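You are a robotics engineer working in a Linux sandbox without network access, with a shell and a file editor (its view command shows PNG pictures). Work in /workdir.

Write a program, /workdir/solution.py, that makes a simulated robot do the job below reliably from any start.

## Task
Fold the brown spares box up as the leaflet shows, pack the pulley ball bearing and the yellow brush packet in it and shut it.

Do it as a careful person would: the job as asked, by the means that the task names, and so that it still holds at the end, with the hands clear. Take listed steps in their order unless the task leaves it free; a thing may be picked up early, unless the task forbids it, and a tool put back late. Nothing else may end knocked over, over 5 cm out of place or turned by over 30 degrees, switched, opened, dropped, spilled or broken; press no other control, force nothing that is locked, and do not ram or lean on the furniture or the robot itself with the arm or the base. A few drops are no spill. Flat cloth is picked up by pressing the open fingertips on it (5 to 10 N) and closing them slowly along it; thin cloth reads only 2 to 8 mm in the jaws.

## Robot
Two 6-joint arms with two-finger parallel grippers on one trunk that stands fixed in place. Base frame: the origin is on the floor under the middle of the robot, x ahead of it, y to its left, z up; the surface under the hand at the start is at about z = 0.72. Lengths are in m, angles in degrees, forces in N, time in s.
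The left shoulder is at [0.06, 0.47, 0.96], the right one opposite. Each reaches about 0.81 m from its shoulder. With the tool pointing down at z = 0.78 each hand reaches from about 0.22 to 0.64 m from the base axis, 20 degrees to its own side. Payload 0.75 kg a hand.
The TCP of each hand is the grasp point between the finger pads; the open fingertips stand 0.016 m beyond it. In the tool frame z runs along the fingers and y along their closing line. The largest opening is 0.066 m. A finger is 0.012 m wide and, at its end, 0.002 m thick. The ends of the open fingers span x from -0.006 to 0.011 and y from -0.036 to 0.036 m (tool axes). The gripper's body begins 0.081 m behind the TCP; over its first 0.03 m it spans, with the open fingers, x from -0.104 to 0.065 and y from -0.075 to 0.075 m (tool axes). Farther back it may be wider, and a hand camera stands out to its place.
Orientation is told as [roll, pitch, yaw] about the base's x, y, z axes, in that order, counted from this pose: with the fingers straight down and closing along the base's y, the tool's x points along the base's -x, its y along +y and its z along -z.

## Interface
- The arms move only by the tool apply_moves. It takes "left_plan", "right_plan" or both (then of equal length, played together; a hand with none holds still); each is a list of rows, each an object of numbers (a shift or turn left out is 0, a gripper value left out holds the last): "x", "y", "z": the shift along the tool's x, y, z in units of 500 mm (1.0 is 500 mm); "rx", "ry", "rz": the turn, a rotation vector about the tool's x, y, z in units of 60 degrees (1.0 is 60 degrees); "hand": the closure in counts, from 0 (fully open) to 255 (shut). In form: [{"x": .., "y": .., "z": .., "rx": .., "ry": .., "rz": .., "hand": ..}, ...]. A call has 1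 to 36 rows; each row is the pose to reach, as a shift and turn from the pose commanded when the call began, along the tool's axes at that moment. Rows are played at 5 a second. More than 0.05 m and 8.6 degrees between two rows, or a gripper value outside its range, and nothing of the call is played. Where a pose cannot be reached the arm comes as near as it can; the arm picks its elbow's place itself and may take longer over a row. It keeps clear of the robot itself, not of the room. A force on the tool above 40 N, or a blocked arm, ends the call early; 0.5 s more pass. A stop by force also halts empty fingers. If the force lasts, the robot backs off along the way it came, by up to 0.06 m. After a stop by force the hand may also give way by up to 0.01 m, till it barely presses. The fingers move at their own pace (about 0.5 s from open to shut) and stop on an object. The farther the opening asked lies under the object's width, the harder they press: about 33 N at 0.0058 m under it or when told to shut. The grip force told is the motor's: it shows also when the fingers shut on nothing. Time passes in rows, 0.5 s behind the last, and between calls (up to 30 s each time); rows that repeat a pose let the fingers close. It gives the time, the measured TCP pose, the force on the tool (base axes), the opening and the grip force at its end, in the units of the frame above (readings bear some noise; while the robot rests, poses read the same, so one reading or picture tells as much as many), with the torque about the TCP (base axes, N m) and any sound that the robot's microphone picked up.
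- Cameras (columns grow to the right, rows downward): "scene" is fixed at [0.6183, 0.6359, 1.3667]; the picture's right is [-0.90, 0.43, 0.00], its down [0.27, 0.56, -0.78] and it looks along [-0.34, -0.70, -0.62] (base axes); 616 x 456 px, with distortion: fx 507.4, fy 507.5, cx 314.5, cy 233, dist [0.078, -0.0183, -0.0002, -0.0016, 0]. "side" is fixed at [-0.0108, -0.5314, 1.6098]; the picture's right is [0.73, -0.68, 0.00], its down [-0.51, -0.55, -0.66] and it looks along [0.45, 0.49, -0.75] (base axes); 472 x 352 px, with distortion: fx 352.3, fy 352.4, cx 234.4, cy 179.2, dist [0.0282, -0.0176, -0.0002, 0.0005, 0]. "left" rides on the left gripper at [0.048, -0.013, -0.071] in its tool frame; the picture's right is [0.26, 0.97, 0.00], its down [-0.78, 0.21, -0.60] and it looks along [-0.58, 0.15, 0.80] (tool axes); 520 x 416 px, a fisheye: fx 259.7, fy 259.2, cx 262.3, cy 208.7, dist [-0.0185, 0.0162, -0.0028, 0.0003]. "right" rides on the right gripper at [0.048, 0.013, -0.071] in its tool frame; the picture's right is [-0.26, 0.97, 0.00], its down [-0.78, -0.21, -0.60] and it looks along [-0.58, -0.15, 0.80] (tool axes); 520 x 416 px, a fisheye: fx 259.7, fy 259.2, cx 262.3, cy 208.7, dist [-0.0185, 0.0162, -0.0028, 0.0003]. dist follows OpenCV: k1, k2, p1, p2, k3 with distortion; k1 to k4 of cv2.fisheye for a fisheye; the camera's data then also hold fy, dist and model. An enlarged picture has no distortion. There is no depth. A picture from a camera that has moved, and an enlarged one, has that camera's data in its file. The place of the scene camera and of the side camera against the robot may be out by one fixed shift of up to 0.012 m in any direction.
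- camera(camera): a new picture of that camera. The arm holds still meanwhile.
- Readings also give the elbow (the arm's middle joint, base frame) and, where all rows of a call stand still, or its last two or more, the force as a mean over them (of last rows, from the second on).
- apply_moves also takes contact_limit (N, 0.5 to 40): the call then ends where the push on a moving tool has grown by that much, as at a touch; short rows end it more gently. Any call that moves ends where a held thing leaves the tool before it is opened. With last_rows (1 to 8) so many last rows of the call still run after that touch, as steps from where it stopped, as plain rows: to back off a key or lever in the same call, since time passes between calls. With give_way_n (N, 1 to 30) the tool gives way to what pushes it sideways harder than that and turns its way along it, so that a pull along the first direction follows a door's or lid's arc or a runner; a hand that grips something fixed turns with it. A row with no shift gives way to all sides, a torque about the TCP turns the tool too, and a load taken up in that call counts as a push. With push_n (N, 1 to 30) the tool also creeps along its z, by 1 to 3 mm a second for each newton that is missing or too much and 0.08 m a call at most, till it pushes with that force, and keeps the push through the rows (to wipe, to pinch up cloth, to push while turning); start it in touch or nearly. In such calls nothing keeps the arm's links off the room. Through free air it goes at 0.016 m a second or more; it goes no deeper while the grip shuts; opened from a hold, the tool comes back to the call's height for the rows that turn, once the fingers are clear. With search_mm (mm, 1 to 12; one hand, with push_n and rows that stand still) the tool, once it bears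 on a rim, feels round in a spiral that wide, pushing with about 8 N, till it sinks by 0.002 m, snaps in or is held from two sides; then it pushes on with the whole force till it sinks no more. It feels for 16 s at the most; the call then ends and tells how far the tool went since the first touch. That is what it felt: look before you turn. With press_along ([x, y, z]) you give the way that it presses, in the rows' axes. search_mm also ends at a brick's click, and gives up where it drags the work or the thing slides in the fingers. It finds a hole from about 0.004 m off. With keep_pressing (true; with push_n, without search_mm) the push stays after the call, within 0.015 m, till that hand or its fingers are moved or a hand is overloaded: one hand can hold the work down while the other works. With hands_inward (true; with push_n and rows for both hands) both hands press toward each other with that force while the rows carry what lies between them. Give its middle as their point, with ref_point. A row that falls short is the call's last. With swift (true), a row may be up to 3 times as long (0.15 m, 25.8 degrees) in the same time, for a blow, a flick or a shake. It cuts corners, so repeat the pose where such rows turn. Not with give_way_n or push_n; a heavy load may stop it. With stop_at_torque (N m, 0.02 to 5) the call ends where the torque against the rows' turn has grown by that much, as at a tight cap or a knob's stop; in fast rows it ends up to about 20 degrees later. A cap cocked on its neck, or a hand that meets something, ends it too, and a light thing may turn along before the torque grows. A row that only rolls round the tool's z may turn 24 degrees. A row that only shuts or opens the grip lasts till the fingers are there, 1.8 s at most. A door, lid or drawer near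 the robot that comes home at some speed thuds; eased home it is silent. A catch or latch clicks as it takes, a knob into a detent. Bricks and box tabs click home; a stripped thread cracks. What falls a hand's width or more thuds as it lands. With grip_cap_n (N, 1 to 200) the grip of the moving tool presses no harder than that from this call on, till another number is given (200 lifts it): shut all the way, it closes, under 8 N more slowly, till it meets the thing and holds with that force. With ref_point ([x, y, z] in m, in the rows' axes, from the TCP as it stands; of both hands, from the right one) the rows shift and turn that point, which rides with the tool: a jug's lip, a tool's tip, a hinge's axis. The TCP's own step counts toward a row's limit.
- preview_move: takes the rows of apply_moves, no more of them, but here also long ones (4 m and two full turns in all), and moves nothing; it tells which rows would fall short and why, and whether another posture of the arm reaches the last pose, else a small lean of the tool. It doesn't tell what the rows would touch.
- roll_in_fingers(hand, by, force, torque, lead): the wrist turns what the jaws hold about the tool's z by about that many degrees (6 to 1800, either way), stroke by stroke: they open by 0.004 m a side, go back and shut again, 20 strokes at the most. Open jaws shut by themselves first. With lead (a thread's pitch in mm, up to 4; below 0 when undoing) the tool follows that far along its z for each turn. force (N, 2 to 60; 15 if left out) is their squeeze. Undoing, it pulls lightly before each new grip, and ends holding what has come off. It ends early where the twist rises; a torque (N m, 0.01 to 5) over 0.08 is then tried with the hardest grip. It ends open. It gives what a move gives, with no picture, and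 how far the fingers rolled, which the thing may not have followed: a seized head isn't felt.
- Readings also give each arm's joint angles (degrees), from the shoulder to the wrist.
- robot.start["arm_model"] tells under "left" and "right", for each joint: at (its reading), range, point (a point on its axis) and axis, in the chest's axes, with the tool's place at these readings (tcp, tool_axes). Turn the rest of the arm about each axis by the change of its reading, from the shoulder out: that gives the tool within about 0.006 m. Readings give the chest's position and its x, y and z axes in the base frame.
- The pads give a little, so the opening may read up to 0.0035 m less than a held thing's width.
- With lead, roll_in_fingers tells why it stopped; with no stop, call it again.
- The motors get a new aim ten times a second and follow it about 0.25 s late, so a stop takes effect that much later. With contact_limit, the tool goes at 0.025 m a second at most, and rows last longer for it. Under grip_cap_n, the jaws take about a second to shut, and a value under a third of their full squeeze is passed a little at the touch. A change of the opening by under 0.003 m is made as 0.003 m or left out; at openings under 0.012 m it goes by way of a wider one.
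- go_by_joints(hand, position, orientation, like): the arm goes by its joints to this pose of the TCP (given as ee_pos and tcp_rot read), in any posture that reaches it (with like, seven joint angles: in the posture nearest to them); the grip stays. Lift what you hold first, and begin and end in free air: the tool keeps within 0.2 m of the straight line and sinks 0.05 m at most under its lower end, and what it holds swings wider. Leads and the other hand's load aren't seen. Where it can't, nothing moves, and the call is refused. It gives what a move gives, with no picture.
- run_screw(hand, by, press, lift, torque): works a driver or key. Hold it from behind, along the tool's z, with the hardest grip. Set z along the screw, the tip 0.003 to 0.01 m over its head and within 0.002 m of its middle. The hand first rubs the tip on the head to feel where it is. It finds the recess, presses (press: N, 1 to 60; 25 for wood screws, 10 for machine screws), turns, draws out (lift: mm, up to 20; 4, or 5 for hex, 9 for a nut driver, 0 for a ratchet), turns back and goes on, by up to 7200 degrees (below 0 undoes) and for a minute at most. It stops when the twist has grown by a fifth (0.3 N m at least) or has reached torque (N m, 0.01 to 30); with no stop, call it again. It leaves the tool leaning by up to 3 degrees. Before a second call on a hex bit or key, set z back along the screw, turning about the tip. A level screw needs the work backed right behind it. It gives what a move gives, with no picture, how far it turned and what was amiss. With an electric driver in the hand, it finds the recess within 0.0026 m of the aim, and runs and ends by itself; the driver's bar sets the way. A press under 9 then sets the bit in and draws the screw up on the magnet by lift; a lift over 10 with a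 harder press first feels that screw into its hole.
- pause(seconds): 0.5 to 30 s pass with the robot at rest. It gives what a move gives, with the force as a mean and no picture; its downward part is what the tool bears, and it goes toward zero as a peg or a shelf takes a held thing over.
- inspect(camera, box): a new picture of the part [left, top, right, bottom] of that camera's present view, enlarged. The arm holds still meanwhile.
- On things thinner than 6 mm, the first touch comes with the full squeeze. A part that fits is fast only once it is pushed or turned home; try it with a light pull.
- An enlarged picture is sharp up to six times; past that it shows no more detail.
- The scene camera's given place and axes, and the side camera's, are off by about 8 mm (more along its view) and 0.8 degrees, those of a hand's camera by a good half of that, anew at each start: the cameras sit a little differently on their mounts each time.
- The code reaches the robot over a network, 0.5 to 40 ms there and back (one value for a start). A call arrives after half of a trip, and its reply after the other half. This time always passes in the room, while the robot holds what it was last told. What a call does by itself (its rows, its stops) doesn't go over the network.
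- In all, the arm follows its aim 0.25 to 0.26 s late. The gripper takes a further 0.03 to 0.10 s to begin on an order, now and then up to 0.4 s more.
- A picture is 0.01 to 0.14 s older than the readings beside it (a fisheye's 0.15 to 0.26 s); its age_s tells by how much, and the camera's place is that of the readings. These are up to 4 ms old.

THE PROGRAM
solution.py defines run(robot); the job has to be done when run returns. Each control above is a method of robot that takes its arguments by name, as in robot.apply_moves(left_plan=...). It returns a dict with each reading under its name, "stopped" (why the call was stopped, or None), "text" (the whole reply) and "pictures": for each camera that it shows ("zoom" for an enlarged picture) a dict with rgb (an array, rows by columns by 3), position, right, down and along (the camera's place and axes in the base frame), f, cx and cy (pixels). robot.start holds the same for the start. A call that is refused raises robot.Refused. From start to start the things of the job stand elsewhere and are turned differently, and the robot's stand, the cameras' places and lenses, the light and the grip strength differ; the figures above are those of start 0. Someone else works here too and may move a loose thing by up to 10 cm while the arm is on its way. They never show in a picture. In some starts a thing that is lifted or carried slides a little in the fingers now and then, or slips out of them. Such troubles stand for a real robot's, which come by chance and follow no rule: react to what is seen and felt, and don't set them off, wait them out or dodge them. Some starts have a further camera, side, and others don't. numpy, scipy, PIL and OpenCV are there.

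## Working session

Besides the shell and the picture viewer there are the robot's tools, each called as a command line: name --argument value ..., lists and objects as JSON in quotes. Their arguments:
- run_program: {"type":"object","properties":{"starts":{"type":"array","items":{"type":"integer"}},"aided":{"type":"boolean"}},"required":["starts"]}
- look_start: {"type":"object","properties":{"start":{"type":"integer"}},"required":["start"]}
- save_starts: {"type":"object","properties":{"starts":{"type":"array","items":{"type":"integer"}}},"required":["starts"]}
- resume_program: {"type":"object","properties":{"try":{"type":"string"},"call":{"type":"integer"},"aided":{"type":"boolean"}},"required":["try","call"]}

Start 0 reads:
clock: 0.0
left_ee_pos: [0.3801, 0.1714, 0.9702]
left_tcp_rot: [0.7, 0.7, -0.3]
left_force: [0.3, 0.0, 0.0]
left_moment: [-0.01, 0.03, -0.01]
left_opening: 0.066
left_gripper_force: 0.0
left_joint angles: [43.0, 17.4, 0.0, 83.8, 0.0, 79.8, 42.7]
left_elbow: [0.1671, 0.3701, 1.228]
right_ee_pos: [0.3972, -0.1245, 0.946]
right_tcp_rot: [-0.7, 0.7, 0.2]
right_force: [0.4, -0.6, -0.2]
right_moment: [0.0, -0.08, 0.01]
right_opening: 0.066
right_gripper_force: 0.0
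right_joint angles: [45.7, 27.4, 0.0, 72.8, 0.0, 80.8, 45.5]
right_elbow: [0.193, -0.3332, 1.199]
chest position: [-0.0001, -0.0, 0.96]
chest axes: [[1.0, -0.0004, 0.0], [0.0004, 1.0, 0.0], [0.0, 0.0, 1.0]]
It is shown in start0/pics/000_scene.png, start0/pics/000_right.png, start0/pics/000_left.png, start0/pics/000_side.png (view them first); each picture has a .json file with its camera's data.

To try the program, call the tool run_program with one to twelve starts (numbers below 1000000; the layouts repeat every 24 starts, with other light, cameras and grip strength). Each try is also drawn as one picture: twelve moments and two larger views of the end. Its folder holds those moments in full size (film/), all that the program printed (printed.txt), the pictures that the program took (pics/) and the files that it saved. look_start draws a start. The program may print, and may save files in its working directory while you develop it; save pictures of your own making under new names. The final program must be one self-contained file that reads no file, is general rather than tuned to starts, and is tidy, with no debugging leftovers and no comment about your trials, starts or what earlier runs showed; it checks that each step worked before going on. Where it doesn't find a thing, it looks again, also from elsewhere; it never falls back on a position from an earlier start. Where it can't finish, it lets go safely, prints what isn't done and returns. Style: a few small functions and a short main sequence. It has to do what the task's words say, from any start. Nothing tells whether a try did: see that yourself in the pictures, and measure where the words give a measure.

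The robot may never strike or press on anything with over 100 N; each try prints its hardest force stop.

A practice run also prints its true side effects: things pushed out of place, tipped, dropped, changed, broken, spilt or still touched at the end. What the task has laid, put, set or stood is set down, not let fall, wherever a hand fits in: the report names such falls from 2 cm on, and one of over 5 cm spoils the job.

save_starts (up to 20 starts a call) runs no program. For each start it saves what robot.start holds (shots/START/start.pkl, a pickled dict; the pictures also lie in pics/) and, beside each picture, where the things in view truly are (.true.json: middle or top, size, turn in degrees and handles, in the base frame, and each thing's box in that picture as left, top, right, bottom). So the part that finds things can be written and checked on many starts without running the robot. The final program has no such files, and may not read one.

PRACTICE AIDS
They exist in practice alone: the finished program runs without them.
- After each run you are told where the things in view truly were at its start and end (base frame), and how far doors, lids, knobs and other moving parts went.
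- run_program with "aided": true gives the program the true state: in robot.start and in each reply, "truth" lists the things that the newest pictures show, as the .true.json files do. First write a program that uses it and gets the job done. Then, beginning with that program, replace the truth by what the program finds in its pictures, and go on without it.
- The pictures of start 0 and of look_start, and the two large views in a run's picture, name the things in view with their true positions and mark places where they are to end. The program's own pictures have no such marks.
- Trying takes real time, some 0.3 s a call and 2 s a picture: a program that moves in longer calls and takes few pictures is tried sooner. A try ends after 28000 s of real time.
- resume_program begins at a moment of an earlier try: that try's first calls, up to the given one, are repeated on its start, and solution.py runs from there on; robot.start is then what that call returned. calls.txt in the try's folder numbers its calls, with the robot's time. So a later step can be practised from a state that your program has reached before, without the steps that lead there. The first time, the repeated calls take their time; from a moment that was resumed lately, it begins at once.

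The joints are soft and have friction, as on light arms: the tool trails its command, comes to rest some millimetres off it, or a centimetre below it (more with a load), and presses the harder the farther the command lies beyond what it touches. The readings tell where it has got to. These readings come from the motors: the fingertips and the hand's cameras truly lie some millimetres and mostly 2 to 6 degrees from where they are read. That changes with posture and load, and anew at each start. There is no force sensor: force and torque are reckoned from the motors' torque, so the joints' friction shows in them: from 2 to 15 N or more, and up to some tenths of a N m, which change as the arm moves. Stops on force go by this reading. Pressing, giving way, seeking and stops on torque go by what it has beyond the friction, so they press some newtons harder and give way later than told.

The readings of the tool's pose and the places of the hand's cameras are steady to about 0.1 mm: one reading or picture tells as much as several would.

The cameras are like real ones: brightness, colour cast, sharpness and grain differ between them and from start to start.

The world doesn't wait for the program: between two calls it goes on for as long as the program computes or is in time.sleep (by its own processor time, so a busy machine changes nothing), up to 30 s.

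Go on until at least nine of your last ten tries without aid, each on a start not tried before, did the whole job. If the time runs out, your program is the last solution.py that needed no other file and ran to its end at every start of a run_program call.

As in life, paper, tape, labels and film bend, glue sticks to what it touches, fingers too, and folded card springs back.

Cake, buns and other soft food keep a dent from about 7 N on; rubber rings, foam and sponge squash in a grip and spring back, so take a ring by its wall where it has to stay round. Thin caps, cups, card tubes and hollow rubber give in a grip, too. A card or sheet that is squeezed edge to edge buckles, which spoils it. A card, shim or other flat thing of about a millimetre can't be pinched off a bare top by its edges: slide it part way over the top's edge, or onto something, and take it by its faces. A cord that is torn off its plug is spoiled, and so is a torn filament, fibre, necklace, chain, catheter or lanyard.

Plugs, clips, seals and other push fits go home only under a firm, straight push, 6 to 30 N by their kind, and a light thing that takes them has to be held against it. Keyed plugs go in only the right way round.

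```bash
cd /workdir; ls -laR . | head -50; cat start0/pics/*.json; nproc; free -g
```

```text
.:
total 16
drwxr-xr-x  4 agent agent 4096 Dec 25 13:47 .
drwxr-xr-x 22 root  root  4096 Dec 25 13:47 ..
drwxr-xr-x  2 agent agent 4096 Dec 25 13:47 pics
drwxr-xr-x  3 agent agent 4096 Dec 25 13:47 start0

./pics:
total 8
drwxr-xr-x 2 agent agent 4096 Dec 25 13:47 .
drwxr-xr-x 4 agent agent 4096 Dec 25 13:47 ..

./start0:
total 12
drwxr-xr-x 3 agent agent 4096 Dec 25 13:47 .
drwxr-xr-x 4 agent agent 4096 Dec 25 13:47 ..
drwxr-xr-x 2 agent agent 4096 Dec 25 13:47 pics

./start0/pics:
total 1272
drwxr-xr-x 2 agent agent   4096 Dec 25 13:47 .
drwxr-xr-x 3 agent agent   4096 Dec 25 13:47 ..
-rw-r--r-- 1 agent agent    274 Jan  1  1970 000_left.json
-rw-r--r-- 1 agent agent 277904 Jan  1  1970 000_left.png
-rw-r--r-- 1 agent agent    277 Jan  1  1970 000_right.json
-rw-r--r-- 1 agent agent 264204 Jan  1  1970 000_right.png
-rw-r--r-- 1 agent agent    276 Jan  1  1970 000_scene.json
-rw-r--r-- 1 agent agent 433302 Jan  1  1970 000_scene.png
-rw-r--r-- 1 agent agent    278 Jan  1  1970 000_side.json
-rw-r--r-- 1 agent agent 295686 Jan  1  1970 000_side.png
{"position": [0.3326, 0.1588, 1.042], "right": [-0.2514, 0.9678, 0.0153], "down": [0.7833, 0.1941, 0.5906], "along": [0.5686, 0.1605, -0.8068], "f": 259.7, "cx": 262.3, "cy": 208.7, "fy": 259.2, "dist": [-0.0185, 0.0162, -0.0028, 0.0003], "model": "fisheye", "age_s": 0.174}{"position": [0.3508, -0.1107, 1.0165], "right": [0.2525, 0.9675, -0.0146], "down": [0.7832, -0.1955, 0.5903], "along": [0.5681, -0.1604, -0.8072], "f": 259.7, "cx": 262.3, "cy": 208.7, "fy": 259.2, "dist": [-0.0185, 0.0162, -0.0028, 0.0003], "model": "fisheye", "age_s": 0.23}{"position": [0.6183, 0.6359, 1.3667], "right": [-0.9012, 0.4334, 0.0], "down": [0.2709,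 0.5632, -0.7806], "along": [-0.3384, -0.7035, -0.625], "f": 507.4, "cx": 314.5, "cy": 233.0, "fy": 507.5, "dist": [0.078, -0.0183, -0.0002, -0.0016, 0], "model": "radial", "age_s": 0.052}{"position": [-0.0108, -0.5314, 1.6098], "right": [0.7311, -0.6823, 0.0], "down": [-0.5103, -0.5467, -0.6639], "along": [0.453, 0.4853, -0.7479], "f": 352.3, "cx": 234.4, "cy": 179.2, "fy": 352.4, "dist": [0.0282, -0.0176, -0.0002, 0.0005, 0], "model": "radial", "age_s": 0.051}2
               total        used        free      shared  buff/cache   available
Mem:               3           0           3           0           0           3
Swap:              0           0           0
```

View /workdir/start0/pics/000_scene.png

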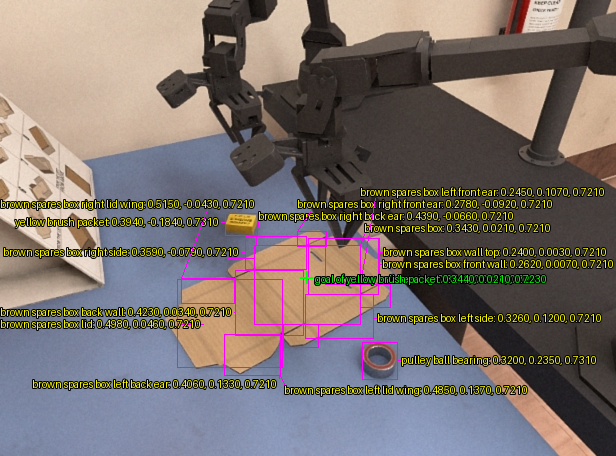

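View /workdir/start0/pics/000_right.png

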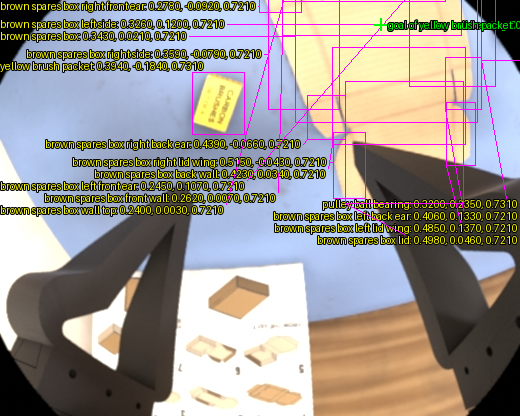

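View /workdir/start0/pics/000_left.png

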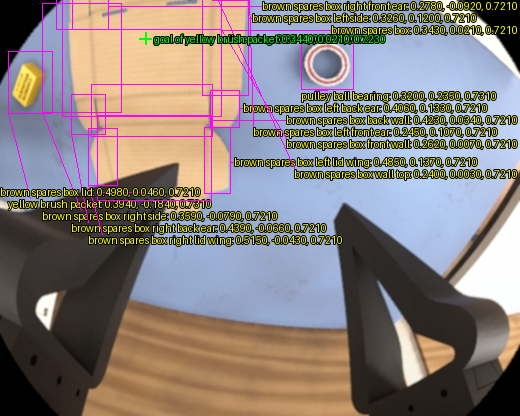

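View /workdir/start0/pics/000_side.png

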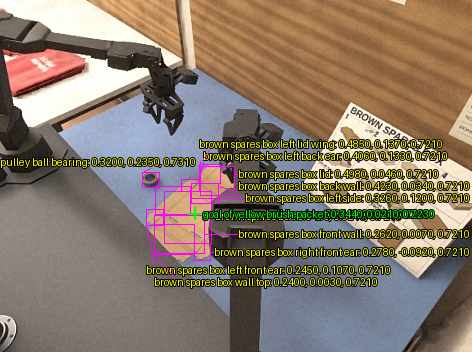

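save_starts --starts '[0,1,2,3,4,5,6,7,8,9,10,11]'

```text
shots/0: start.pkl, pics/000_scene.true.json, pics/000_right.true.json, pics/000_left.true.json, pics/000_side.true.json
shots/1: start.pkl, pics/000_scene.true.json, pics/000_right.true.json, pics/000_left.true.json, pics/000_side.true.json
shots/2: start.pkl, pics/000_scene.true.json, pics/000_right.true.json, pics/000_left.true.json, pics/000_side.true.json
shots/3: start.pkl, pics/000_scene.true.json, pics/000_right.true.json, pics/000_left.true.json, pics/000_side.true.json
shots/4: start.pkl, pics/000_scene.true.json, pics/000_right.true.json, pics/000_left.true.json, pics/000_side.true.json
shots/5: start.pkl, pics/000_scene.true.json, pics/000_right.true.json, pics/000_left.true.json, pics/000_side.true.json
shots/6: start.pkl, pics/000_scene.true.json, pics/000_right.true.json, pics/000_left.true.json, pics/000_side.true.json
shots/7: start.pkl, pics/000_scene.true.json, pics/000_right.true.json, pics/000_left.true.json, pics/000_side.true.json
shots/8: start.pkl, pics/000_scene.true.json, pics/000_right.true.json, pics/000_left.true.json, pics/000_side.true.json
shots/9: start.pkl, pics/000_scene.true.json, pics/000_right.true.json, pics/000_left.true.json, pics/000_side.true.json
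shots/10: start.pkl, pics/000_scene.true.json, pics/000_right.true.json, pics/000_left.true.json, pics/000_side.true.json
shots/11: start.pkl, pics/000_scene.true.json, pics/000_right.true.json, pics/000_left.true.json, pics/000_side.true.json
```

save_starts --starts '[12,13,14,15,16,17,18,19,20,21,22,23]'

```text
shots/12: start.pkl, pics/000_scene.true.json, pics/000_right.true.json, pics/000_left.true.json, pics/000_side.true.json
shots/13: start.pkl, pics/000_scene.true.json, pics/000_right.true.json, pics/000_left.true.json, pics/000_side.true.json
shots/14: start.pkl, pics/000_scene.true.json, pics/000_right.true.json, pics/000_left.true.json, pics/000_side.true.json
shots/15: start.pkl, pics/000_scene.true.json, pics/000_right.true.json, pics/000_left.true.json, pics/000_side.true.json
shots/16: start.pkl, pics/000_scene.true.json, pics/000_right.true.json, pics/000_left.true.json, pics/000_side.true.json
shots/17: start.pkl, pics/000_scene.true.json, pics/000_right.true.json, pics/000_left.true.json, pics/000_side.true.json
shots/18: start.pkl, pics/000_scene.true.json, pics/000_right.true.json, pics/000_left.true.json, pics/000_side.true.json
shots/19: start.pkl, pics/000_scene.true.json, pics/000_right.true.json, pics/000_left.true.json, pics/000_side.true.json
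shots/20: start.pkl, pics/000_scene.true.json, pics/000_right.true.json, pics/000_left.true.json, pics/000_side.true.json
shots/21: start.pkl, pics/000_scene.true.json, pics/000_right.true.json, pics/000_left.true.json, pics/000_side.true.json
shots/22: start.pkl, pics/000_scene.true.json, pics/000_right.true.json, pics/000_left.true.json, pics/000_side.true.json
shots/23: start.pkl, pics/000_scene.true.json, pics/000_right.true.json, pics/000_left.true.json, pics/000_side.true.json
```

```bash
cd /workdir; ls -la shots/0 shots/0/pics; cat shots/0/pics/000_scene.true.json; python -c "
import pickle
d=pickle.load(open('shots/0/start.pkl','rb'))
for k,v in d.items():
    if k=='pictures':
        for c,p in v.items(): print(c,{a:(b.shape if a=='rgb' else b) for a,b in p.items()})
    else: print(k,':',v)
"; python --version; pip list 2>/dev/null
```

```text
shots/0:
total 2596
drwxr-xr-x  3 agent agent    4096 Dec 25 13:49 .
drwxr-xr-x 26 agent agent    4096 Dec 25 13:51 ..
drwxr-xr-x  2 agent agent    4096 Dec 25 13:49 pics
-rw-r--r--  1 agent agent 2644443 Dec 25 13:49 start.pkl

shots/0/pics:
total 1224
drwxr-xr-x 2 agent agent   4096 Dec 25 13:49 .
drwxr-xr-x 3 agent agent   4096 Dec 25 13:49 ..
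-rw-r--r-- 1 agent agent    274 Jan  1  1970 000_left.json
-rw-r--r-- 1 agent agent 248063 Jan  1  1970 000_left.png
-rw-r--r-- 1 agent agent   3509 Jan  1  1970 000_left.true.json
-rw-r--r-- 1 agent agent    277 Jan  1  1970 000_right.json
-rw-r--r-- 1 agent agent 235365 Jan  1  1970 000_right.png
-rw-r--r-- 1 agent agent   3522 Jan  1  1970 000_right.true.json
-rw-r--r-- 1 agent agent    276 Jan  1  1970 000_scene.json
-rw-r--r-- 1 agent agent 426448 Jan  1  1970 000_scene.png
-rw-r--r-- 1 agent agent   3536 Jan  1  1970 000_scene.true.json
-rw-r--r-- 1 agent agent    278 Jan  1  1970 000_side.json
-rw-r--r-- 1 agent agent 293293 Jan  1  1970 000_side.png
-rw-r--r-- 1 agent agent   3420 Jan  1  1970 000_side.true.json
{"time_s": 0.0, "things": [{"name": "brown spares box", "centre": [0.343, 0.021, 0.721], "size": [0.163, 0.123, 0.003], "yaw": -81.0, "tilt": 0, "foot_top_z": [0.72, 0.723], "box": [254, 245, 360, 324]}, {"name": "pulley ball bearing", "centre": [0.32, 0.235, 0.731], "size": [0.052, 0.052, 0.022], "yaw": -49.0, "tilt": 0, "foot_top_z": [0.72, 0.742], "box": [362, 342, 397, 379]}, {"name": "brown spares box inside", "top": [0.344, 0.021, 0.723], "size": [0.136, 0.086], "yaw": -81.0}, {"name": "yellow brush packet", "centre": [0.394, -0.184, 0.731], "size": [0.056, 0.038, 0.022], "yaw": -34.0, "tilt": 0, "foot_top_z": [0.72, 0.742], "box": [225, 213, 257, 235]}, {"name": "brown spares box right side", "centre": [0.359, -0.079, 0.721], "moves": "turns", "axis": [-0.99, -0.16, 0.0], "pivot": [0.356, -0.06, 0.721], "now": 0.0, "shut_open": [90.0, 0.0], "box": [245, 236, 306, 269]}, {"name": "brown spares box right back ear", "centre": [0.439, -0.066, 0.721], "handles": [[0.454, -0.059, 0.721]], "moves": "turns", "axis": [0.16, -0.99, 0.0], "pivot": [0.417, -0.07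, 0.721], "now": 0.0, "shut_open": [90.0, 0.0], "box": [227, 258, 254, 279]}, {"name": "brown spares box left back ear", "centre": [0.406, 0.133, 0.721], "handles": [[0.423, 0.128, 0.721]], "moves": "turns", "axis": [0.16, -0.99, 0.0], "pivot": [0.383, 0.131, 0.721], "now": 0.0, "shut_open": [90.0, 0.0], "box": [283, 324, 318, 347]}, {"name": "brown spares box right front ear", "centre": [0.278, -0.092, 0.721], "handles": [[0.259, -0.091, 0.721]], "moves": "turns", "axis": [-0.16, 0.99, 0.0], "pivot": [0.302, -0.089, 0.721], "now": -0.0, "shut_open": [90.0, 0.0], "box": [297, 231, 326, 246]}, {"name": "brown spares box left side", "centre": [0.326, 0.12, 0.721], "moves": "turns", "axis": [0.99, 0.16, 0.0], "pivot": [0.329, 0.101, 0.721], "now": 0.0, "shut_open": [90.0, 0.0], "box": [305, 294, 373, 338]}, {"name": "brown spares box right lid wing", "centre": [0.515, -0.043, 0.721], "handles": [[0.525, -0.05, 0.721]], "moves": "turns", "axis": [-0.99, -0.16, 0.0], "pivot": [0.511, -0.029, 0.721], "now": 0.0, "shut_open": [90.0, 0.0], "box": [181, 278, 234, 303]}, {"name": "brown spares box left lid wing", "centre": [0.485, 0.137, 0.721], "handles": [[0.492, 0.147, 0.721]], "moves": "turns", "axis": [0.99, 0.16, 0.0], "pivot": [0.485, 0.122, 0.721], "now": 0.0, "shut_open": [90.0, 0.0], "box": [224, 334, 280, 375]}, {"name": "brown spares box back wall", "centre": [0.423, 0.034, 0.721], "moves": "turns", "axis": [0.16, -0.99, 0.0], "pivot": [0.403, 0.031, 0.721], "now": -0.0, "shut_open": [90.0, 0.0], "box": [235, 270, 303, 335]}, {"name": "brown spares box left front ear", "centre": [0.245, 0.107, 0.721], "handles": [[0.228, 0.096, 0.721]], "moves": "turns", "axis": [-0.16, 0.99, 0.0], "pivot": [0.269, 0.111, 0.721], "now": -0.0, "shut_open": [90.0, 0.0], "box": [360, 284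, 390, 307]}, {"name": "brown spares box front wall", "centre": [0.262, 0.007, 0.721], "moves": "turns", "axis": [-0.16, 0.99, 0.0], "pivot": [0.282, 0.01, 0.721], "now": -0.0, "shut_open": [90.0, 0.0], "box": [308, 238, 378, 294]}, {"name": "brown spares box lid", "centre": [0.498, 0.046, 0.721], "moves": "turns", "axis": [0.16, -0.99, 0.0], "pivot": [0.442, 0.037, 0.721], "now": -0.0, "shut_open": [90.0, 0.0], "box": [177, 279, 282, 367]}, {"name": "brown spares box wall top", "centre": [0.24, 0.003, 0.721], "moves": "turns", "axis": [-0.16, 0.99, 0.0], "pivot": [0.243, 0.004, 0.721], "now": -0.0, "shut_open": [90.0, 0.0], "box": [325, 238, 379, 284]}]}stopped : None
text : clock: 0.0
left_ee_pos: [0.3801, 0.1714, 0.9702]
left_tcp_rot: [0.7, 0.7, -0.3]
left_force: [0.3, 0.0, 0.0]
left_moment: [-0.01, 0.03, -0.01]
left_opening: 0.066
left_gripper_force: 0.0
left_joint angles: [43.0, 17.4, 0.0, 83.8, 0.0, 79.8, 42.7]
left_elbow: [0.1671, 0.3701, 1.228]
right_ee_pos: [0.3972, -0.1245, 0.946]
right_tcp_rot: [-0.7, 0.7, 0.2]
right_force: [0.4, -0.6, -0.2]
right_moment: [0.0, -0.08, 0.01]
right_opening: 0.066
right_gripper_force: 0.0
right_joint angles: [45.7, 27.4, 0.0, 72.8, 0.0, 80.8, 45.5]
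right_elbow: [0.193, -0.3332, 1.199]
chest position: [-0.0001, -0.0, 0.96]
chest axes: [[1.0, -0.0004, 0.0], [0.0004, 1.0, 0.0], [0.0, 0.0, 1.0]]
clock : 0.0
left_ee_pos : [0.3801, 0.1714, 0.9702]
left_tcp_rot : [0.7, 0.7, -0.3]
left_force : [0.3, 0.0, 0.0]
left_moment : [-0.01, 0.03, -0.01]
left_opening : 0.066
left_gripper_force : 0.0
left_joint angles : [43.0, 17.4, 0.0, 83.8, 0.0, 79.8, 42.7]
left_elbow : [0.1671, 0.3701, 1.228]
right_ee_pos : [0.3972, -0.1245, 0.946]
right_tcp_rot : [-0.7, 0.7, 0.2]
right_force : [0.4, -0.6, -0.2]
right_moment : [0.0, -0.08, 0.01]
right_opening : 0.066
right_gripper_force : 0.0
right_joint angles : [45.7, 27.4, 0.0, 72.8, 0.0, 80.8, 45.5]
right_elbow : [0.193, -0.3332, 1.199]
chest position : [-0.0001, -0.0, 0.96]
chest axes : [[1.0, -0.0004, 0.0], [0.0004, 1.0, 0.0], [0.0, 0.0, 1.0]]
scene {'position': array([0.6183, 0.6359, 1.3667]), 'right': array([-0.9012,  0.4334,  0.    ]), 'down': array([ 0.2709,  0.5632, -0.7806]), 'along': array([-0.3384, -0.7035, -0.625 ]), 'f': 507.4, 'cx': 314.5, 'cy': 233.0, 'fy': 507.5, 'dist': array([ 0.078 , -0.0183, -0.0002, -0.0016,  0.    ]), 'model': 'radial', 'age_s': 0.052, 'rgb': (456, 616, 3)}
right {'position': array([ 0.3508, -0.1107,  1.0165]), 'right': array([ 0.2525,  0.9675, -0.0146]), 'down': array([ 0.7832, -0.1955,  0.5903]), 'along': array([ 0.5681, -0.1604, -0.8072]), 'f': 259.7, 'cx': 262.3, 'cy': 208.7, 'fy': 259.2, 'dist': array([-0.0185,  0.0162, -0.0028,  0.0003]), 'model': 'fisheye', 'age_s': 0.23, 'rgb': (416, 520, 3)}
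left {'position': array([0.3326, 0.1588, 1.042 ]), 'right': array([-0.2514,  0.9678,  0.0153]), 'down': array([0.7833, 0.1941, 0.5906]), 'along': array([ 0.5686,  0.1605, -0.8068]), 'f': 259.7, 'cx': 262.3, 'cy': 208.7, 'fy': 259.2, 'dist': array([-0.0185,  0.0162, -0.0028,  0.0003]), 'model': 'fisheye', 'age_s': 0.174, 'rgb': (416, 520, 3)}
side {'position': array([-0.0108, -0.5314,  1.6098]), 'right': array([ 0.7311, -0.6823,  0.    ]), 'down': array([-0.5103, -0.5467, -0.6639]), 'along': array([ 0.453 ,  0.4853, -0.7479]), 'f': 352.3, 'cx': 234.4, 'cy': 179.2, 'fy': 352.4, 'dist': array([ 0.0282, -0.0176, -0.0002,  0.0005,  0.    ]), 'model': 'radial', 'age_s': 0.051, 'rgb': (352, 472, 3)}
arm_model : {'left': {'at': [43.03, 17.44, 0.0, 83.78, -0.05, 79.78, 42.73], 'range': [[-175.0, 175.0], [-104.0, 70.0], [0.0, 0.0], [2.0, 178.0], [-175.0, 175.0], [-105.0, 126.0], [-175.0, 175.0]], 'point': [[0.06, 0.47, -0.048], [0.06, 0.47, 0.0], [0.06, 0.47, 0.0], [0.1673, 0.3699, 0.2684], [0.3107, 0.236, 0.2294], [0.3824, 0.1691, 0.21], [0.3811, 0.1704, 0.1052]], 'axis': [[0.0, 0.0, -1.0], [0.6824, 0.731, 0.0], [0.0, 0.0, 0.0], [0.6824, 0.731, 0.0], [-0.717, 0.6693, 0.1946], [0.6825, 0.7309, 0.0008], [0.0123, -0.0125, 0.9998]], 'slides': [False, False, False, False, False, False, False], 'tcp': [0.38, 0.1716, 0.0103], 'tool_axes': [[-0.9999, 0.0045, 0.0116], [0.0047, 0.9999, 0.0125], [-0.0115, 0.0125, -0.9999]]}, 'right': {'at': [45.72, 27.43, 0.0, 72.78, 0.02, 80.78, 45.47], 'range': [[-175.0, 175.0], [-104.0, 70.0], [0.0, 0.0], [2.0, 178.0], [-175.0, 175.0], [-105.0, 126.0], [-175.0, 175.0]], 'point': [[0.06, -0.47, -0.0481], [0.06, -0.47, 0.0], [0.06, -0.47, 0.0], [0.1934, -0.3332, 0.2389], [0.3308, -0.1923, 0.2034], [0.3995, -0.1218, 0.1857], [0.3982, -0.1231, 0.081]], 'axis':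 [[0.0, 0.0, 1.0], [-0.716, 0.6981, 0.0], [0.0, 0.0, 0.0], [-0.716, 0.6981, 0.0], [0.6871, 0.7046, -0.1772], [-0.7159, 0.6982, 0.0003], [-0.0123, -0.0122, -0.9999]], 'slides': [False, False, False, False, False, False, False], 'tcp': [0.3971, -0.1243, -0.014], 'tool_axes': [[-0.9999, -0.0036, 0.0116], [-0.0037, 0.9999, -0.0122], [-0.0115, -0.0122, -0.9999]]}}
Python 3.13.15
```

```bash
cd /workdir; cat > mont.py <<'E'
import sys
from PIL import Image, ImageDraw
def mont(files,out,cols=3,w=None):
    ims=[Image.open(f).convert('RGB') for f in files]
    if w is None: w=max(i.width for i in ims)
    ims=[i.resize((w,int(i.height*w/i.width)),Image.LANCZOS) for i in ims]
    h=max(i.height for i in ims)
    rows=(len(ims)+cols-1)//cols
    M=Image.new('RGB',(w*cols,h*rows))
    for k,(i,f) in enumerate(zip(ims,files)):
        d=ImageDraw.Draw(i); d.rectangle([0,0,min(w,7*len(f[-30:])),12],fill=(0,0,0)); d.text((2,0),f[-30:],fill=(255,255,0))
        M.paste(i,((k%cols)*w,(k//cols)*h))
    M.save(out)
if __name__=='__main__':
    mont(sys.argv[4:],sys.argv[1],int(sys.argv[2]),int(sys.argv[3]) or None)
E
python mont.py /tmp/m.png 4 480 $(for i in $(seq 0 11); do echo shots/$i/pics/000_scene.png; done)
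python mont.py /tmp/m2.png 4 480 $(for i in $(seq 12 23); do echo shots/$i/pics/000_scene.png; done)
python - <<'E'
import json,pickle
for s in range(24):
    T={}
    for c in ['scene','left','right','side']:
        try:
            for t in json.load(open(f'shots/{s}/pics/000_{c}.true.json'))['things']: T[t['name']]=t
        except Exception as e: pass
    d=pickle.load(open(f'shots/{s}/start.pkl','rb'))
    b=T['brown spares box']
    print(s,b['centre'],b['size'],b['yaw'],T['brown spares box inside']['size'],'lid',T['brown spares box lid']['centre'][:2])
    for n,t in T.items():
        if not n.startswith('brown'): print('     ',n,t.get('centre'),t.get('size'),t.get('yaw'))
    print('      cam',d['pictures']['scene']['position'],d['pictures']['scene']['rgb'].shape,list(d['pictures']),d['chest position'])
E
```

```text
0 [0.343, 0.021, 0.721] [0.163, 0.123, 0.003] -81.0 [0.136, 0.086] lid [0.498, 0.046]
      pulley ball bearing [0.32, 0.235, 0.731] [0.052, 0.052, 0.022] -49.0
      yellow brush packet [0.394, -0.184, 0.731] [0.056, 0.038, 0.022] -34.0
      cam [0.6183 0.6359 1.3667] (456, 616, 3) ['scene', 'right', 'left', 'side'] [-0.0001, -0.0, 0.96]
1 [0.364, -0.024, 0.721] [0.163, 0.123, 0.003] -83.0 [0.136, 0.086] lid [0.52, -0.004]
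      pulley ball bearing [0.324, 0.164, 0.731] [0.052, 0.052, 0.022] -160.0
      yellow brush packet [0.423, -0.178, 0.731] [0.056, 0.038, 0.022] 115.0
      cam [-0.0067  0.4034  1.4657] (456, 616, 3) ['scene', 'right', 'left', 'side'] [-0.0, 0.0, 0.9599]
2 [0.382, 0.117, 0.721] [0.163, 0.123, 0.003] -118.0 [0.136, 0.086] lid [0.521, 0.043]
      pulley ball bearing [0.453, 0.305, 0.731] [0.052, 0.052, 0.022] 26.0
      yellow brush packet [0.482, -0.14, 0.731] [0.056, 0.038, 0.022] 180.0
      cam [-0.2282  1.12    1.9022] (456, 616, 3) ['scene', 'right', 'left', 'side'] [-0.0001, -0.0001, 0.9602]
3 [0.324, -0.033, 0.721] [0.163, 0.123, 0.003] -92.0 [0.136, 0.086] lid [0.481, -0.038]
      pulley ball bearing [0.393, 0.183, 0.731] [0.052, 0.052, 0.022] 169.0
      yellow brush packet [0.416, -0.233, 0.731] [0.056, 0.038, 0.022] -55.0
      cam [0.4145 0.8429 1.5955] (456, 616, 3) ['scene', 'right', 'left', 'side'] [-0.0, -0.0, 0.9599]
4 [0.358, 0.149, 0.721] [0.163, 0.123, 0.003] -62.0 [0.136, 0.086] lid [0.497, 0.223]
      pulley ball bearing [0.574, 0.334, 0.731] [0.052, 0.052, 0.022] 160.0
      yellow brush packet [0.333, -0.031, 0.731] [0.056, 0.038, 0.022] 5.0
      cam [0.4479 1.1121 1.5025] (456, 616, 3) ['scene', 'right', 'left', 'side'] [-0.0001, -0.0001, 0.96]
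5 [0.298, -0.029, 0.721] [0.163, 0.123, 0.003] -64.0 [0.136, 0.086] lid [0.44, 0.039]
      pulley ball bearing [0.338, 0.191, 0.731] [0.052, 0.052, 0.022] -116.0
      yellow brush packet [0.306, -0.195, 0.731] [0.056, 0.038, 0.022] 153.0
      cam [0.5858 0.5538 1.3907] (456, 616, 3) ['scene', 'right', 'left', 'side'] [0.0001, -0.0001, 0.96]Traceback (most recent call last):
  File "<stdin>", line 10, in <module>
KeyError: 'brown spares box lid'
```

View /tmp/m.png

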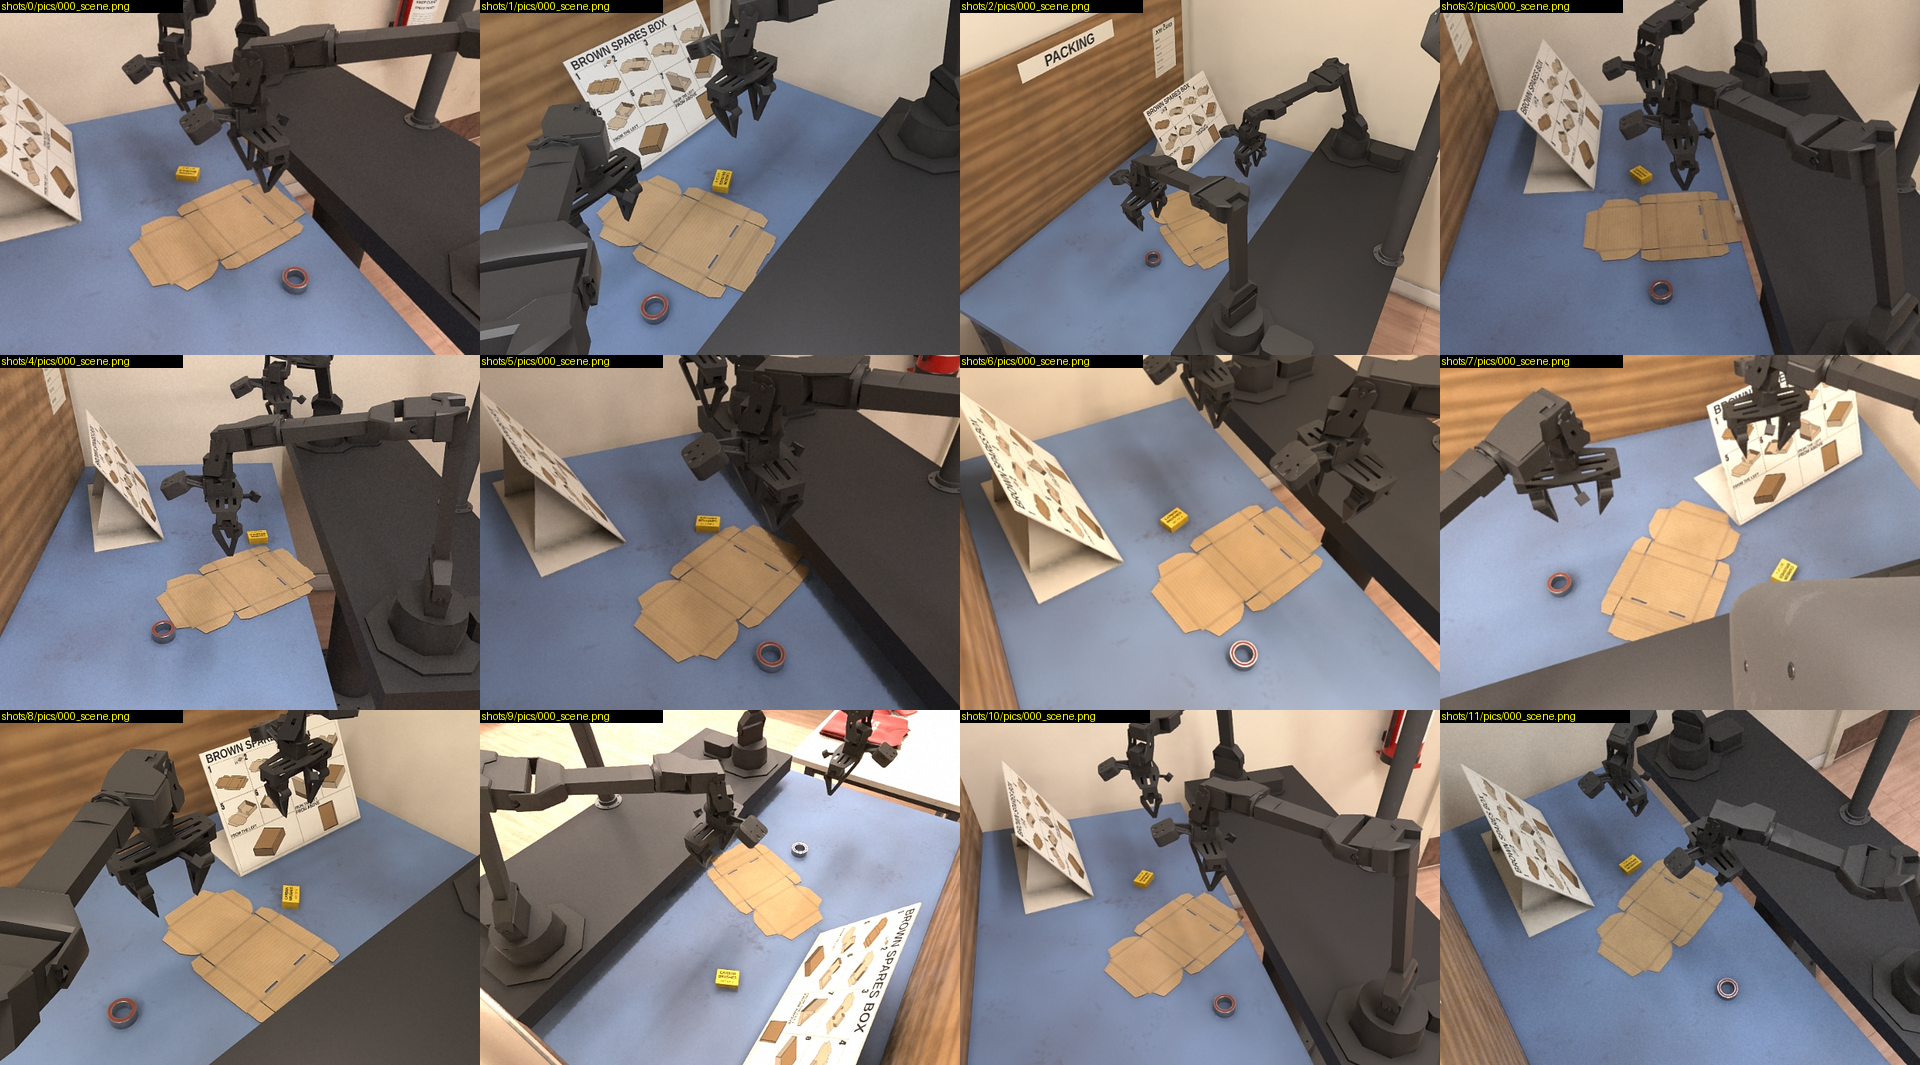

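```bash
cd /workdir; python - <<'E'
import json,pickle
for s in range(24):
    T={}
    for c in ['scene','left','right','side']:
        try:
            for t in json.load(open(f'shots/{s}/pics/000_{c}.true.json'))['things']: T[t['name']]=t
        except Exception as e: pass
    d=pickle.load(open(f'shots/{s}/start.pkl','rb'))
    b=T['brown spares box']
    print(s,b['centre'],b['size'][:2],b['yaw'],len(T),end=' ')
    for n,t in T.items():
        if not n.startswith('brown'): print('|',n[:6],t.get('centre')[:2],t.get('size'),t.get('yaw'),end=' ')
    print('cam',d['pictures']['scene']['position'].round(2),len(d['pictures']))
E
cat > solution.py <<'E'
def run(robot):
    robot.inspect(camera="scene", box=[100, 0, 320, 220])
    robot.inspect(camera="scene", box=[110, 40, 220, 150])
    robot.inspect(camera="scene", box=[190, 10, 300, 120])
    robot.inspect(camera="scene", box=[140, 110, 250, 220])
    r=robot.inspect(camera="scene", box=[140, 210, 400, 400])
    print(r['text'])
    print({k:v for k,v in r['pictures']['zoom'].items() if k!='rgb'}, r['pictures']['zoom']['rgb'].shape)
    print([a for a in dir(robot) if not a.startswith('_')])
E
```

```text
0 [0.343, 0.021, 0.721] [0.163, 0.123] -81.0 16 | pulley [0.32, 0.235] [0.052, 0.052, 0.022] -49.0 | yellow [0.394, -0.184] [0.056, 0.038, 0.022] -34.0 cam [0.62 0.64 1.37] 4
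1 [0.364, -0.024, 0.721] [0.163, 0.123] -83.0 16 | pulley [0.324, 0.164] [0.052, 0.052, 0.022] -160.0 | yellow [0.423, -0.178] [0.056, 0.038, 0.022] 115.0 cam [-0.01  0.4   1.47] 4
2 [0.382, 0.117, 0.721] [0.163, 0.123] -118.0 16 | pulley [0.453, 0.305] [0.052, 0.052, 0.022] 26.0 | yellow [0.482, -0.14] [0.056, 0.038, 0.022] 180.0 cam [-0.23  1.12  1.9 ] 4
3 [0.324, -0.033, 0.721] [0.163, 0.123] -92.0 16 | pulley [0.393, 0.183] [0.052, 0.052, 0.022] 169.0 | yellow [0.416, -0.233] [0.056, 0.038, 0.022] -55.0 cam [0.41 0.84 1.6 ] 4
4 [0.358, 0.149, 0.721] [0.163, 0.123] -62.0 16 | pulley [0.574, 0.334] [0.052, 0.052, 0.022] 160.0 | yellow [0.333, -0.031] [0.056, 0.038, 0.022] 5.0 cam [0.45 1.11 1.5 ] 4
5 [0.298, -0.029, 0.721] [0.163, 0.123] -64.0 16 | pulley [0.338, 0.191] [0.052, 0.052, 0.022] -116.0 | yellow [0.306, -0.195] [0.056, 0.038, 0.022] 153.0 cam [0.59 0.55 1.39] 4
6 [0.332, -0.019, 0.721] [0.163, 0.123] -81.0 16 | pulley [0.489, 0.179] [0.052, 0.052, 0.022] 162.0 | yellow [0.452, -0.191] [0.056, 0.038, 0.022] -163.0 cam [0.71 0.42 1.49] 4
7 [0.327, -0.017, 0.721] [0.163, 0.123] -129.0 16 | pulley [0.399, 0.208] [0.052, 0.052, 0.022] 121.0 | yellow [0.277, -0.275] [0.056, 0.038, 0.022] 130.0 | leafle [0.59, -0.403] [0.42, 0.193, 0.265] -73.0 cam [-0.18  0.1   1.64] 4
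8 [0.334, -0.076, 0.721] [0.163, 0.123] -83.0 16 | pulley [0.406, 0.209] [0.052, 0.052, 0.022] -98.0 | yellow [0.423, -0.239] [0.056, 0.038, 0.022] -47.0 | leafle [0.641, -0.42] [0.42, 0.193, 0.265] -94.0 cam [-0.11  0.35  1.47] 4
9 [0.33, 0.073, 0.721] [0.163, 0.123] -111.0 16 | pulley [0.401, 0.252] [0.052, 0.052, 0.022] -11.0 | yellow [0.457, -0.264] [0.056, 0.038, 0.022] 28.0 cam [ 0.66 -0.54  1.52] 4
10 [0.331, -0.001, 0.721] [0.163, 0.123] -60.0 16 | pulley [0.319, 0.263] [0.052, 0.052, 0.022] -98.0 | yellow [0.407, -0.241] [0.056, 0.038, 0.022] 50.0 cam [0.56 0.87 1.68] 4
11 [0.367, -0.107, 0.721] [0.163, 0.123] -69.0 16 | pulley [0.392, 0.202] [0.052, 0.052, 0.022] -75.0 | yellow [0.401, -0.275] [0.056, 0.038, 0.022] 11.0 cam [0.74 0.51 1.86] 4
12 [0.279, 0.065, 0.721] [0.163, 0.123] -114.0 16 | pulley [0.357, 0.327] [0.052, 0.052, 0.022] -165.0 | yellow [0.418, -0.16] [0.056, 0.038, 0.022] -3.0 cam [ 0.67 -0.47  1.57] 4
13 [0.357, 0.023, 0.721] [0.163, 0.123] -123.0 16 | pulley [0.479, 0.203] [0.052, 0.052, 0.022] 75.0 | yellow [0.299, -0.191] [0.056, 0.038, 0.022] -38.0 cam [-0.21 -0.6   1.45] 4
14 [0.354, -0.036, 0.721] [0.163, 0.123] -110.0 16 | pulley [0.239, 0.162] [0.052, 0.052, 0.022] 176.0 | yellow [0.413, -0.212] [0.056, 0.038, 0.022] 42.0 cam [0.56 0.5  1.52] 4
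15 [0.316, -0.063, 0.721] [0.163, 0.123] -110.0 16 | pulley [0.312, 0.137] [0.052, 0.052, 0.022] -77.0 | yellow [0.367, -0.257] [0.056, 0.038, 0.022] 74.0 | leafle [0.714, -0.367] [0.42, 0.193, 0.265] -91.0 cam [0.05 0.26 1.61] 4
16 [0.357, 0.027, 0.721] [0.163, 0.123] -75.0 16 | pulley [0.447, 0.229] [0.052, 0.052, 0.022] 38.0 | yellow [0.342, -0.221] [0.056, 0.038, 0.022] 172.0 cam [0.73 0.42 1.52] 4
17 [0.329, -0.014, 0.721] [0.163, 0.123] -71.0 16 | pulley [0.457, 0.315] [0.052, 0.052, 0.022] 86.0 | yellow [0.417, -0.285] [0.056, 0.038, 0.022] 137.0 cam [0.03 0.37 1.66] 4
18 [0.429, 0.135, 0.721] [0.163, 0.123] -61.0 16 | pulley [0.359, 0.318] [0.052, 0.052, 0.022] -130.0 | yellow [0.489, -0.146] [0.056, 0.038, 0.022] -177.0 cam [0.21 1.37 1.83] 4
19 [0.399, -0.02, 0.721] [0.163, 0.123] -9.0 16 | pulley [0.325, 0.304] [0.052, 0.052, 0.022] 34.0 | yellow [0.377, -0.205] [0.056, 0.038, 0.022] -129.0 cam [0.71 0.6  1.44] 4
20 [0.377, -0.039, 0.721] [0.163, 0.123] -81.0 16 | pulley [0.497, 0.169] [0.052, 0.052, 0.022] 68.0 | yellow [0.464, -0.188] [0.056, 0.038, 0.022] -21.0 | leafle [0.658, -0.425] [0.42, 0.193, 0.265] -90.0 cam [-0.02  0.3   1.51] 4
21 [0.377, 0.069, 0.721] [0.163, 0.123] -61.0 16 | pulley [0.311, 0.265] [0.052, 0.052, 0.022] -132.0 | yellow [0.549, -0.236] [0.056, 0.038, 0.022] -103.0 cam [ 0.39 -0.71  1.7 ] 4
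22 [0.3, 0.051, 0.721] [0.163, 0.123] -61.0 16 | pulley [0.291, 0.235] [0.052, 0.052, 0.022] 17.0 | yellow [0.45, -0.141] [0.056, 0.038, 0.022] -178.0 cam [0.59 0.62 1.35] 4
23 [0.326, -0.035, 0.721] [0.163, 0.123] -117.0 16 | pulley [0.35, 0.219] [0.052, 0.052, 0.022] 92.0 | yellow [0.39, -0.26] [0.056, 0.038, 0.022] 111.0 cam [0.54 0.63 1.37] 4
```

run_program --starts '[1]' --aided true

```text
start 1: the program ran to its end; ended at 0 s after 5 calls; force stops 0; side effects: none; picture: runs/003_start1/film.png
truly, at the start (base frame, m): brown spares box middle [0.364, -0.024, 0.721], turned -83.0 degrees; pulley ball bearing middle [0.324, 0.164, 0.731], turned -160.0 degrees; brown spares box inside top [0.365, -0.024, 0.723], turned -83.0 degrees; yellow brush packet middle [0.423, -0.178, 0.731], turned 115.0 degrees; brown spares box left back ear middle [0.431, 0.086, 0.721], turned to 0.0 degrees (shut 90.0, open 0.0); brown spares box left side middle [0.351, 0.076, 0.721], turned to 0.0 degrees (shut 90.0, open 0.0); brown spares box right front ear middle [0.295, -0.134, 0.721], turned to -0.0 degrees (shut 90.0, open 0.0); brown spares box right side middle [0.376, -0.124, 0.721], turned to 0.0 degrees (shut 90.0, open 0.0); brown spares box left front ear middle [0.269, 0.066, 0.721], turned to -0.0 degrees (shut 90.0, open 0.0); brown spares box left lid wing middle [0.51, 0.087, 0.721], turned to 0.0 degrees (shut 90.0, open 0.0); brown spares box front wall middle [0.283, -0.034, 0.721], turned to -0.0 degrees (shut 90.0, open 0.0); brown spares box wall top middle [0.26, -0.037, 0.721], turned to -0.0 degrees (shut 90.0, open 0.0); brown spares box inner wall middle [0.238, -0.04, 0.721], turned to 0.0 degrees (shut 90.0, open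 0.0); brown spares box right back ear middle [0.456, -0.114, 0.721], turned to 0.0 degrees (shut 90.0, open 0.0); brown spares box back wall middle [0.444, -0.014, 0.721], turned to -0.0 degrees (shut 90.0, open 0.0); brown spares box lid middle [0.52, -0.004, 0.721], turned to -0.0 degrees (shut 90.0, open 0.0)
truly, at the end (base frame, m): brown spares box middle [0.364, -0.024, 0.721], turned -83.0 degrees; pulley ball bearing middle [0.324, 0.164, 0.731], turned -160.0 degrees; brown spares box inside top [0.365, -0.024, 0.723], turned -83.0 degrees; yellow brush packet middle [0.423, -0.178, 0.731], turned 115.0 degrees; brown spares box left back ear middle [0.431, 0.086, 0.721], turned to 0.0 degrees (shut 90.0, open 0.0); brown spares box left side middle [0.351, 0.076, 0.721], turned to 0.0 degrees (shut 90.0, open 0.0); brown spares box right front ear middle [0.295, -0.134, 0.721], turned to -0.0 degrees (shut 90.0, open 0.0); brown spares box right side middle [0.376, -0.124, 0.721], turned to 0.0 degrees (shut 90.0, open 0.0); brown spares box left front ear middle [0.269, 0.066, 0.721], turned to -0.0 degrees (shut 90.0, open 0.0); brown spares box left lid wing middle [0.51, 0.087, 0.721], turned to 0.0 degrees (shut 90.0, open 0.0); brown spares box front wall middle [0.283, -0.034, 0.721], turned to -0.0 degrees (shut 90.0, open 0.0); brown spares box wall top middle [0.26, -0.037, 0.721], turned to -0.0 degrees (shut 90.0, open 0.0); brown spares box inner wall middle [0.238, -0.04, 0.721], turned to 0.0 degrees (shut 90.0, open 0.0); brown spares box right back ear middle [0.456, -0.114, 0.721], turned to 0.0 degrees (shut 90.0, open 0.0); brown spares box back wall middle [0.444, -0.014, 0.721], turned to -0.0 degrees (shut 90.0, open 0.0); brown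 spares box lid middle [0.52, -0.004, 0.721], turned to -0.0 degrees (shut 90.0, open 0.0)
truly, parts that move: brown spares box left back ear turns from 90 (shut) to 0 (open) degrees: 0 at the start, 0 to 0 on the way, 0 at the end; brown spares box left side turns from 90 (shut) to 0 (open) degrees: 0 at the start, 0 to 0 on the way, 0 at the end; brown spares box right front ear turns from 90 (shut) to 0 (open) degrees: -0 at the start, -0 to -0 on the way, -0 at the end; brown spares box right side turns from 90 (shut) to 0 (open) degrees: 0 at the start, 0 to 0 on the way, 0 at the end; brown spares box left front ear turns from 90 (shut) to 0 (open) degrees: -0 at the start, -0 to -0 on the way, -0 at the end; brown spares box left lid wing turns from 90 (shut) to 0 (open) degrees: 0 at the start, 0 to 0 on the way, 0 at the end; brown spares box front wall turns from 90 (shut) to 0 (open) degrees: -0 at the start, -0 to -0 on the way, -0 at the end; brown spares box wall top turns from 90 (shut) to 0 (open) degrees: -0 at the start, -0 to -0 on the way, -0 at the end
2.39 times; it has an f, cx and cy of its own
{'position': array([-0.0067,  0.4034,  1.4657]), 'right': array([-0.8032, -0.5958,  0.    ]), 'down': array([-0.426 ,  0.5743, -0.6991]), 'along': array([ 0.4165, -0.5615, -0.715 ]), 'f': 1295.6, 'cx': 412.3, 'cy': 57.5, 'age_s': 0.086} (456, 616, 3)
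['Refused', 'start']
```

```bash
cd /workdir; ls -R runs/003_start1; cat runs/003_start1/calls.txt; python mont.py /tmp/m.png 2 900 runs/003_start1/pics/00[1-4]*.png
```

```text
runs/003_start1:
calls.txt
film
film.png
pics
printed.txt
solution.py

runs/003_start1/film:
00_0s.png
01_0s.png
02_0s.png
03_0s.png
04_0s.png
05_0s.png
06_0s.png
07_0s.png
08_0s.png
09_0s.png
10_0s.png
11_0s.png

runs/003_start1/pics:
000_left.json
000_left.png
000_right.json
000_right.png
000_scene.json
000_scene.png
000_side.json
000_side.png
001_zoom.json
001_zoom.png
002_zoom.json
002_zoom.png
003_zoom.json
003_zoom.png
004_zoom.json
004_zoom.png
005_zoom.json
005_zoom.png
1 0.1 s inspect
2 0.1 s inspect
3 0.1 s inspect
4 0.2 s inspect
5 0.2 s inspect
```

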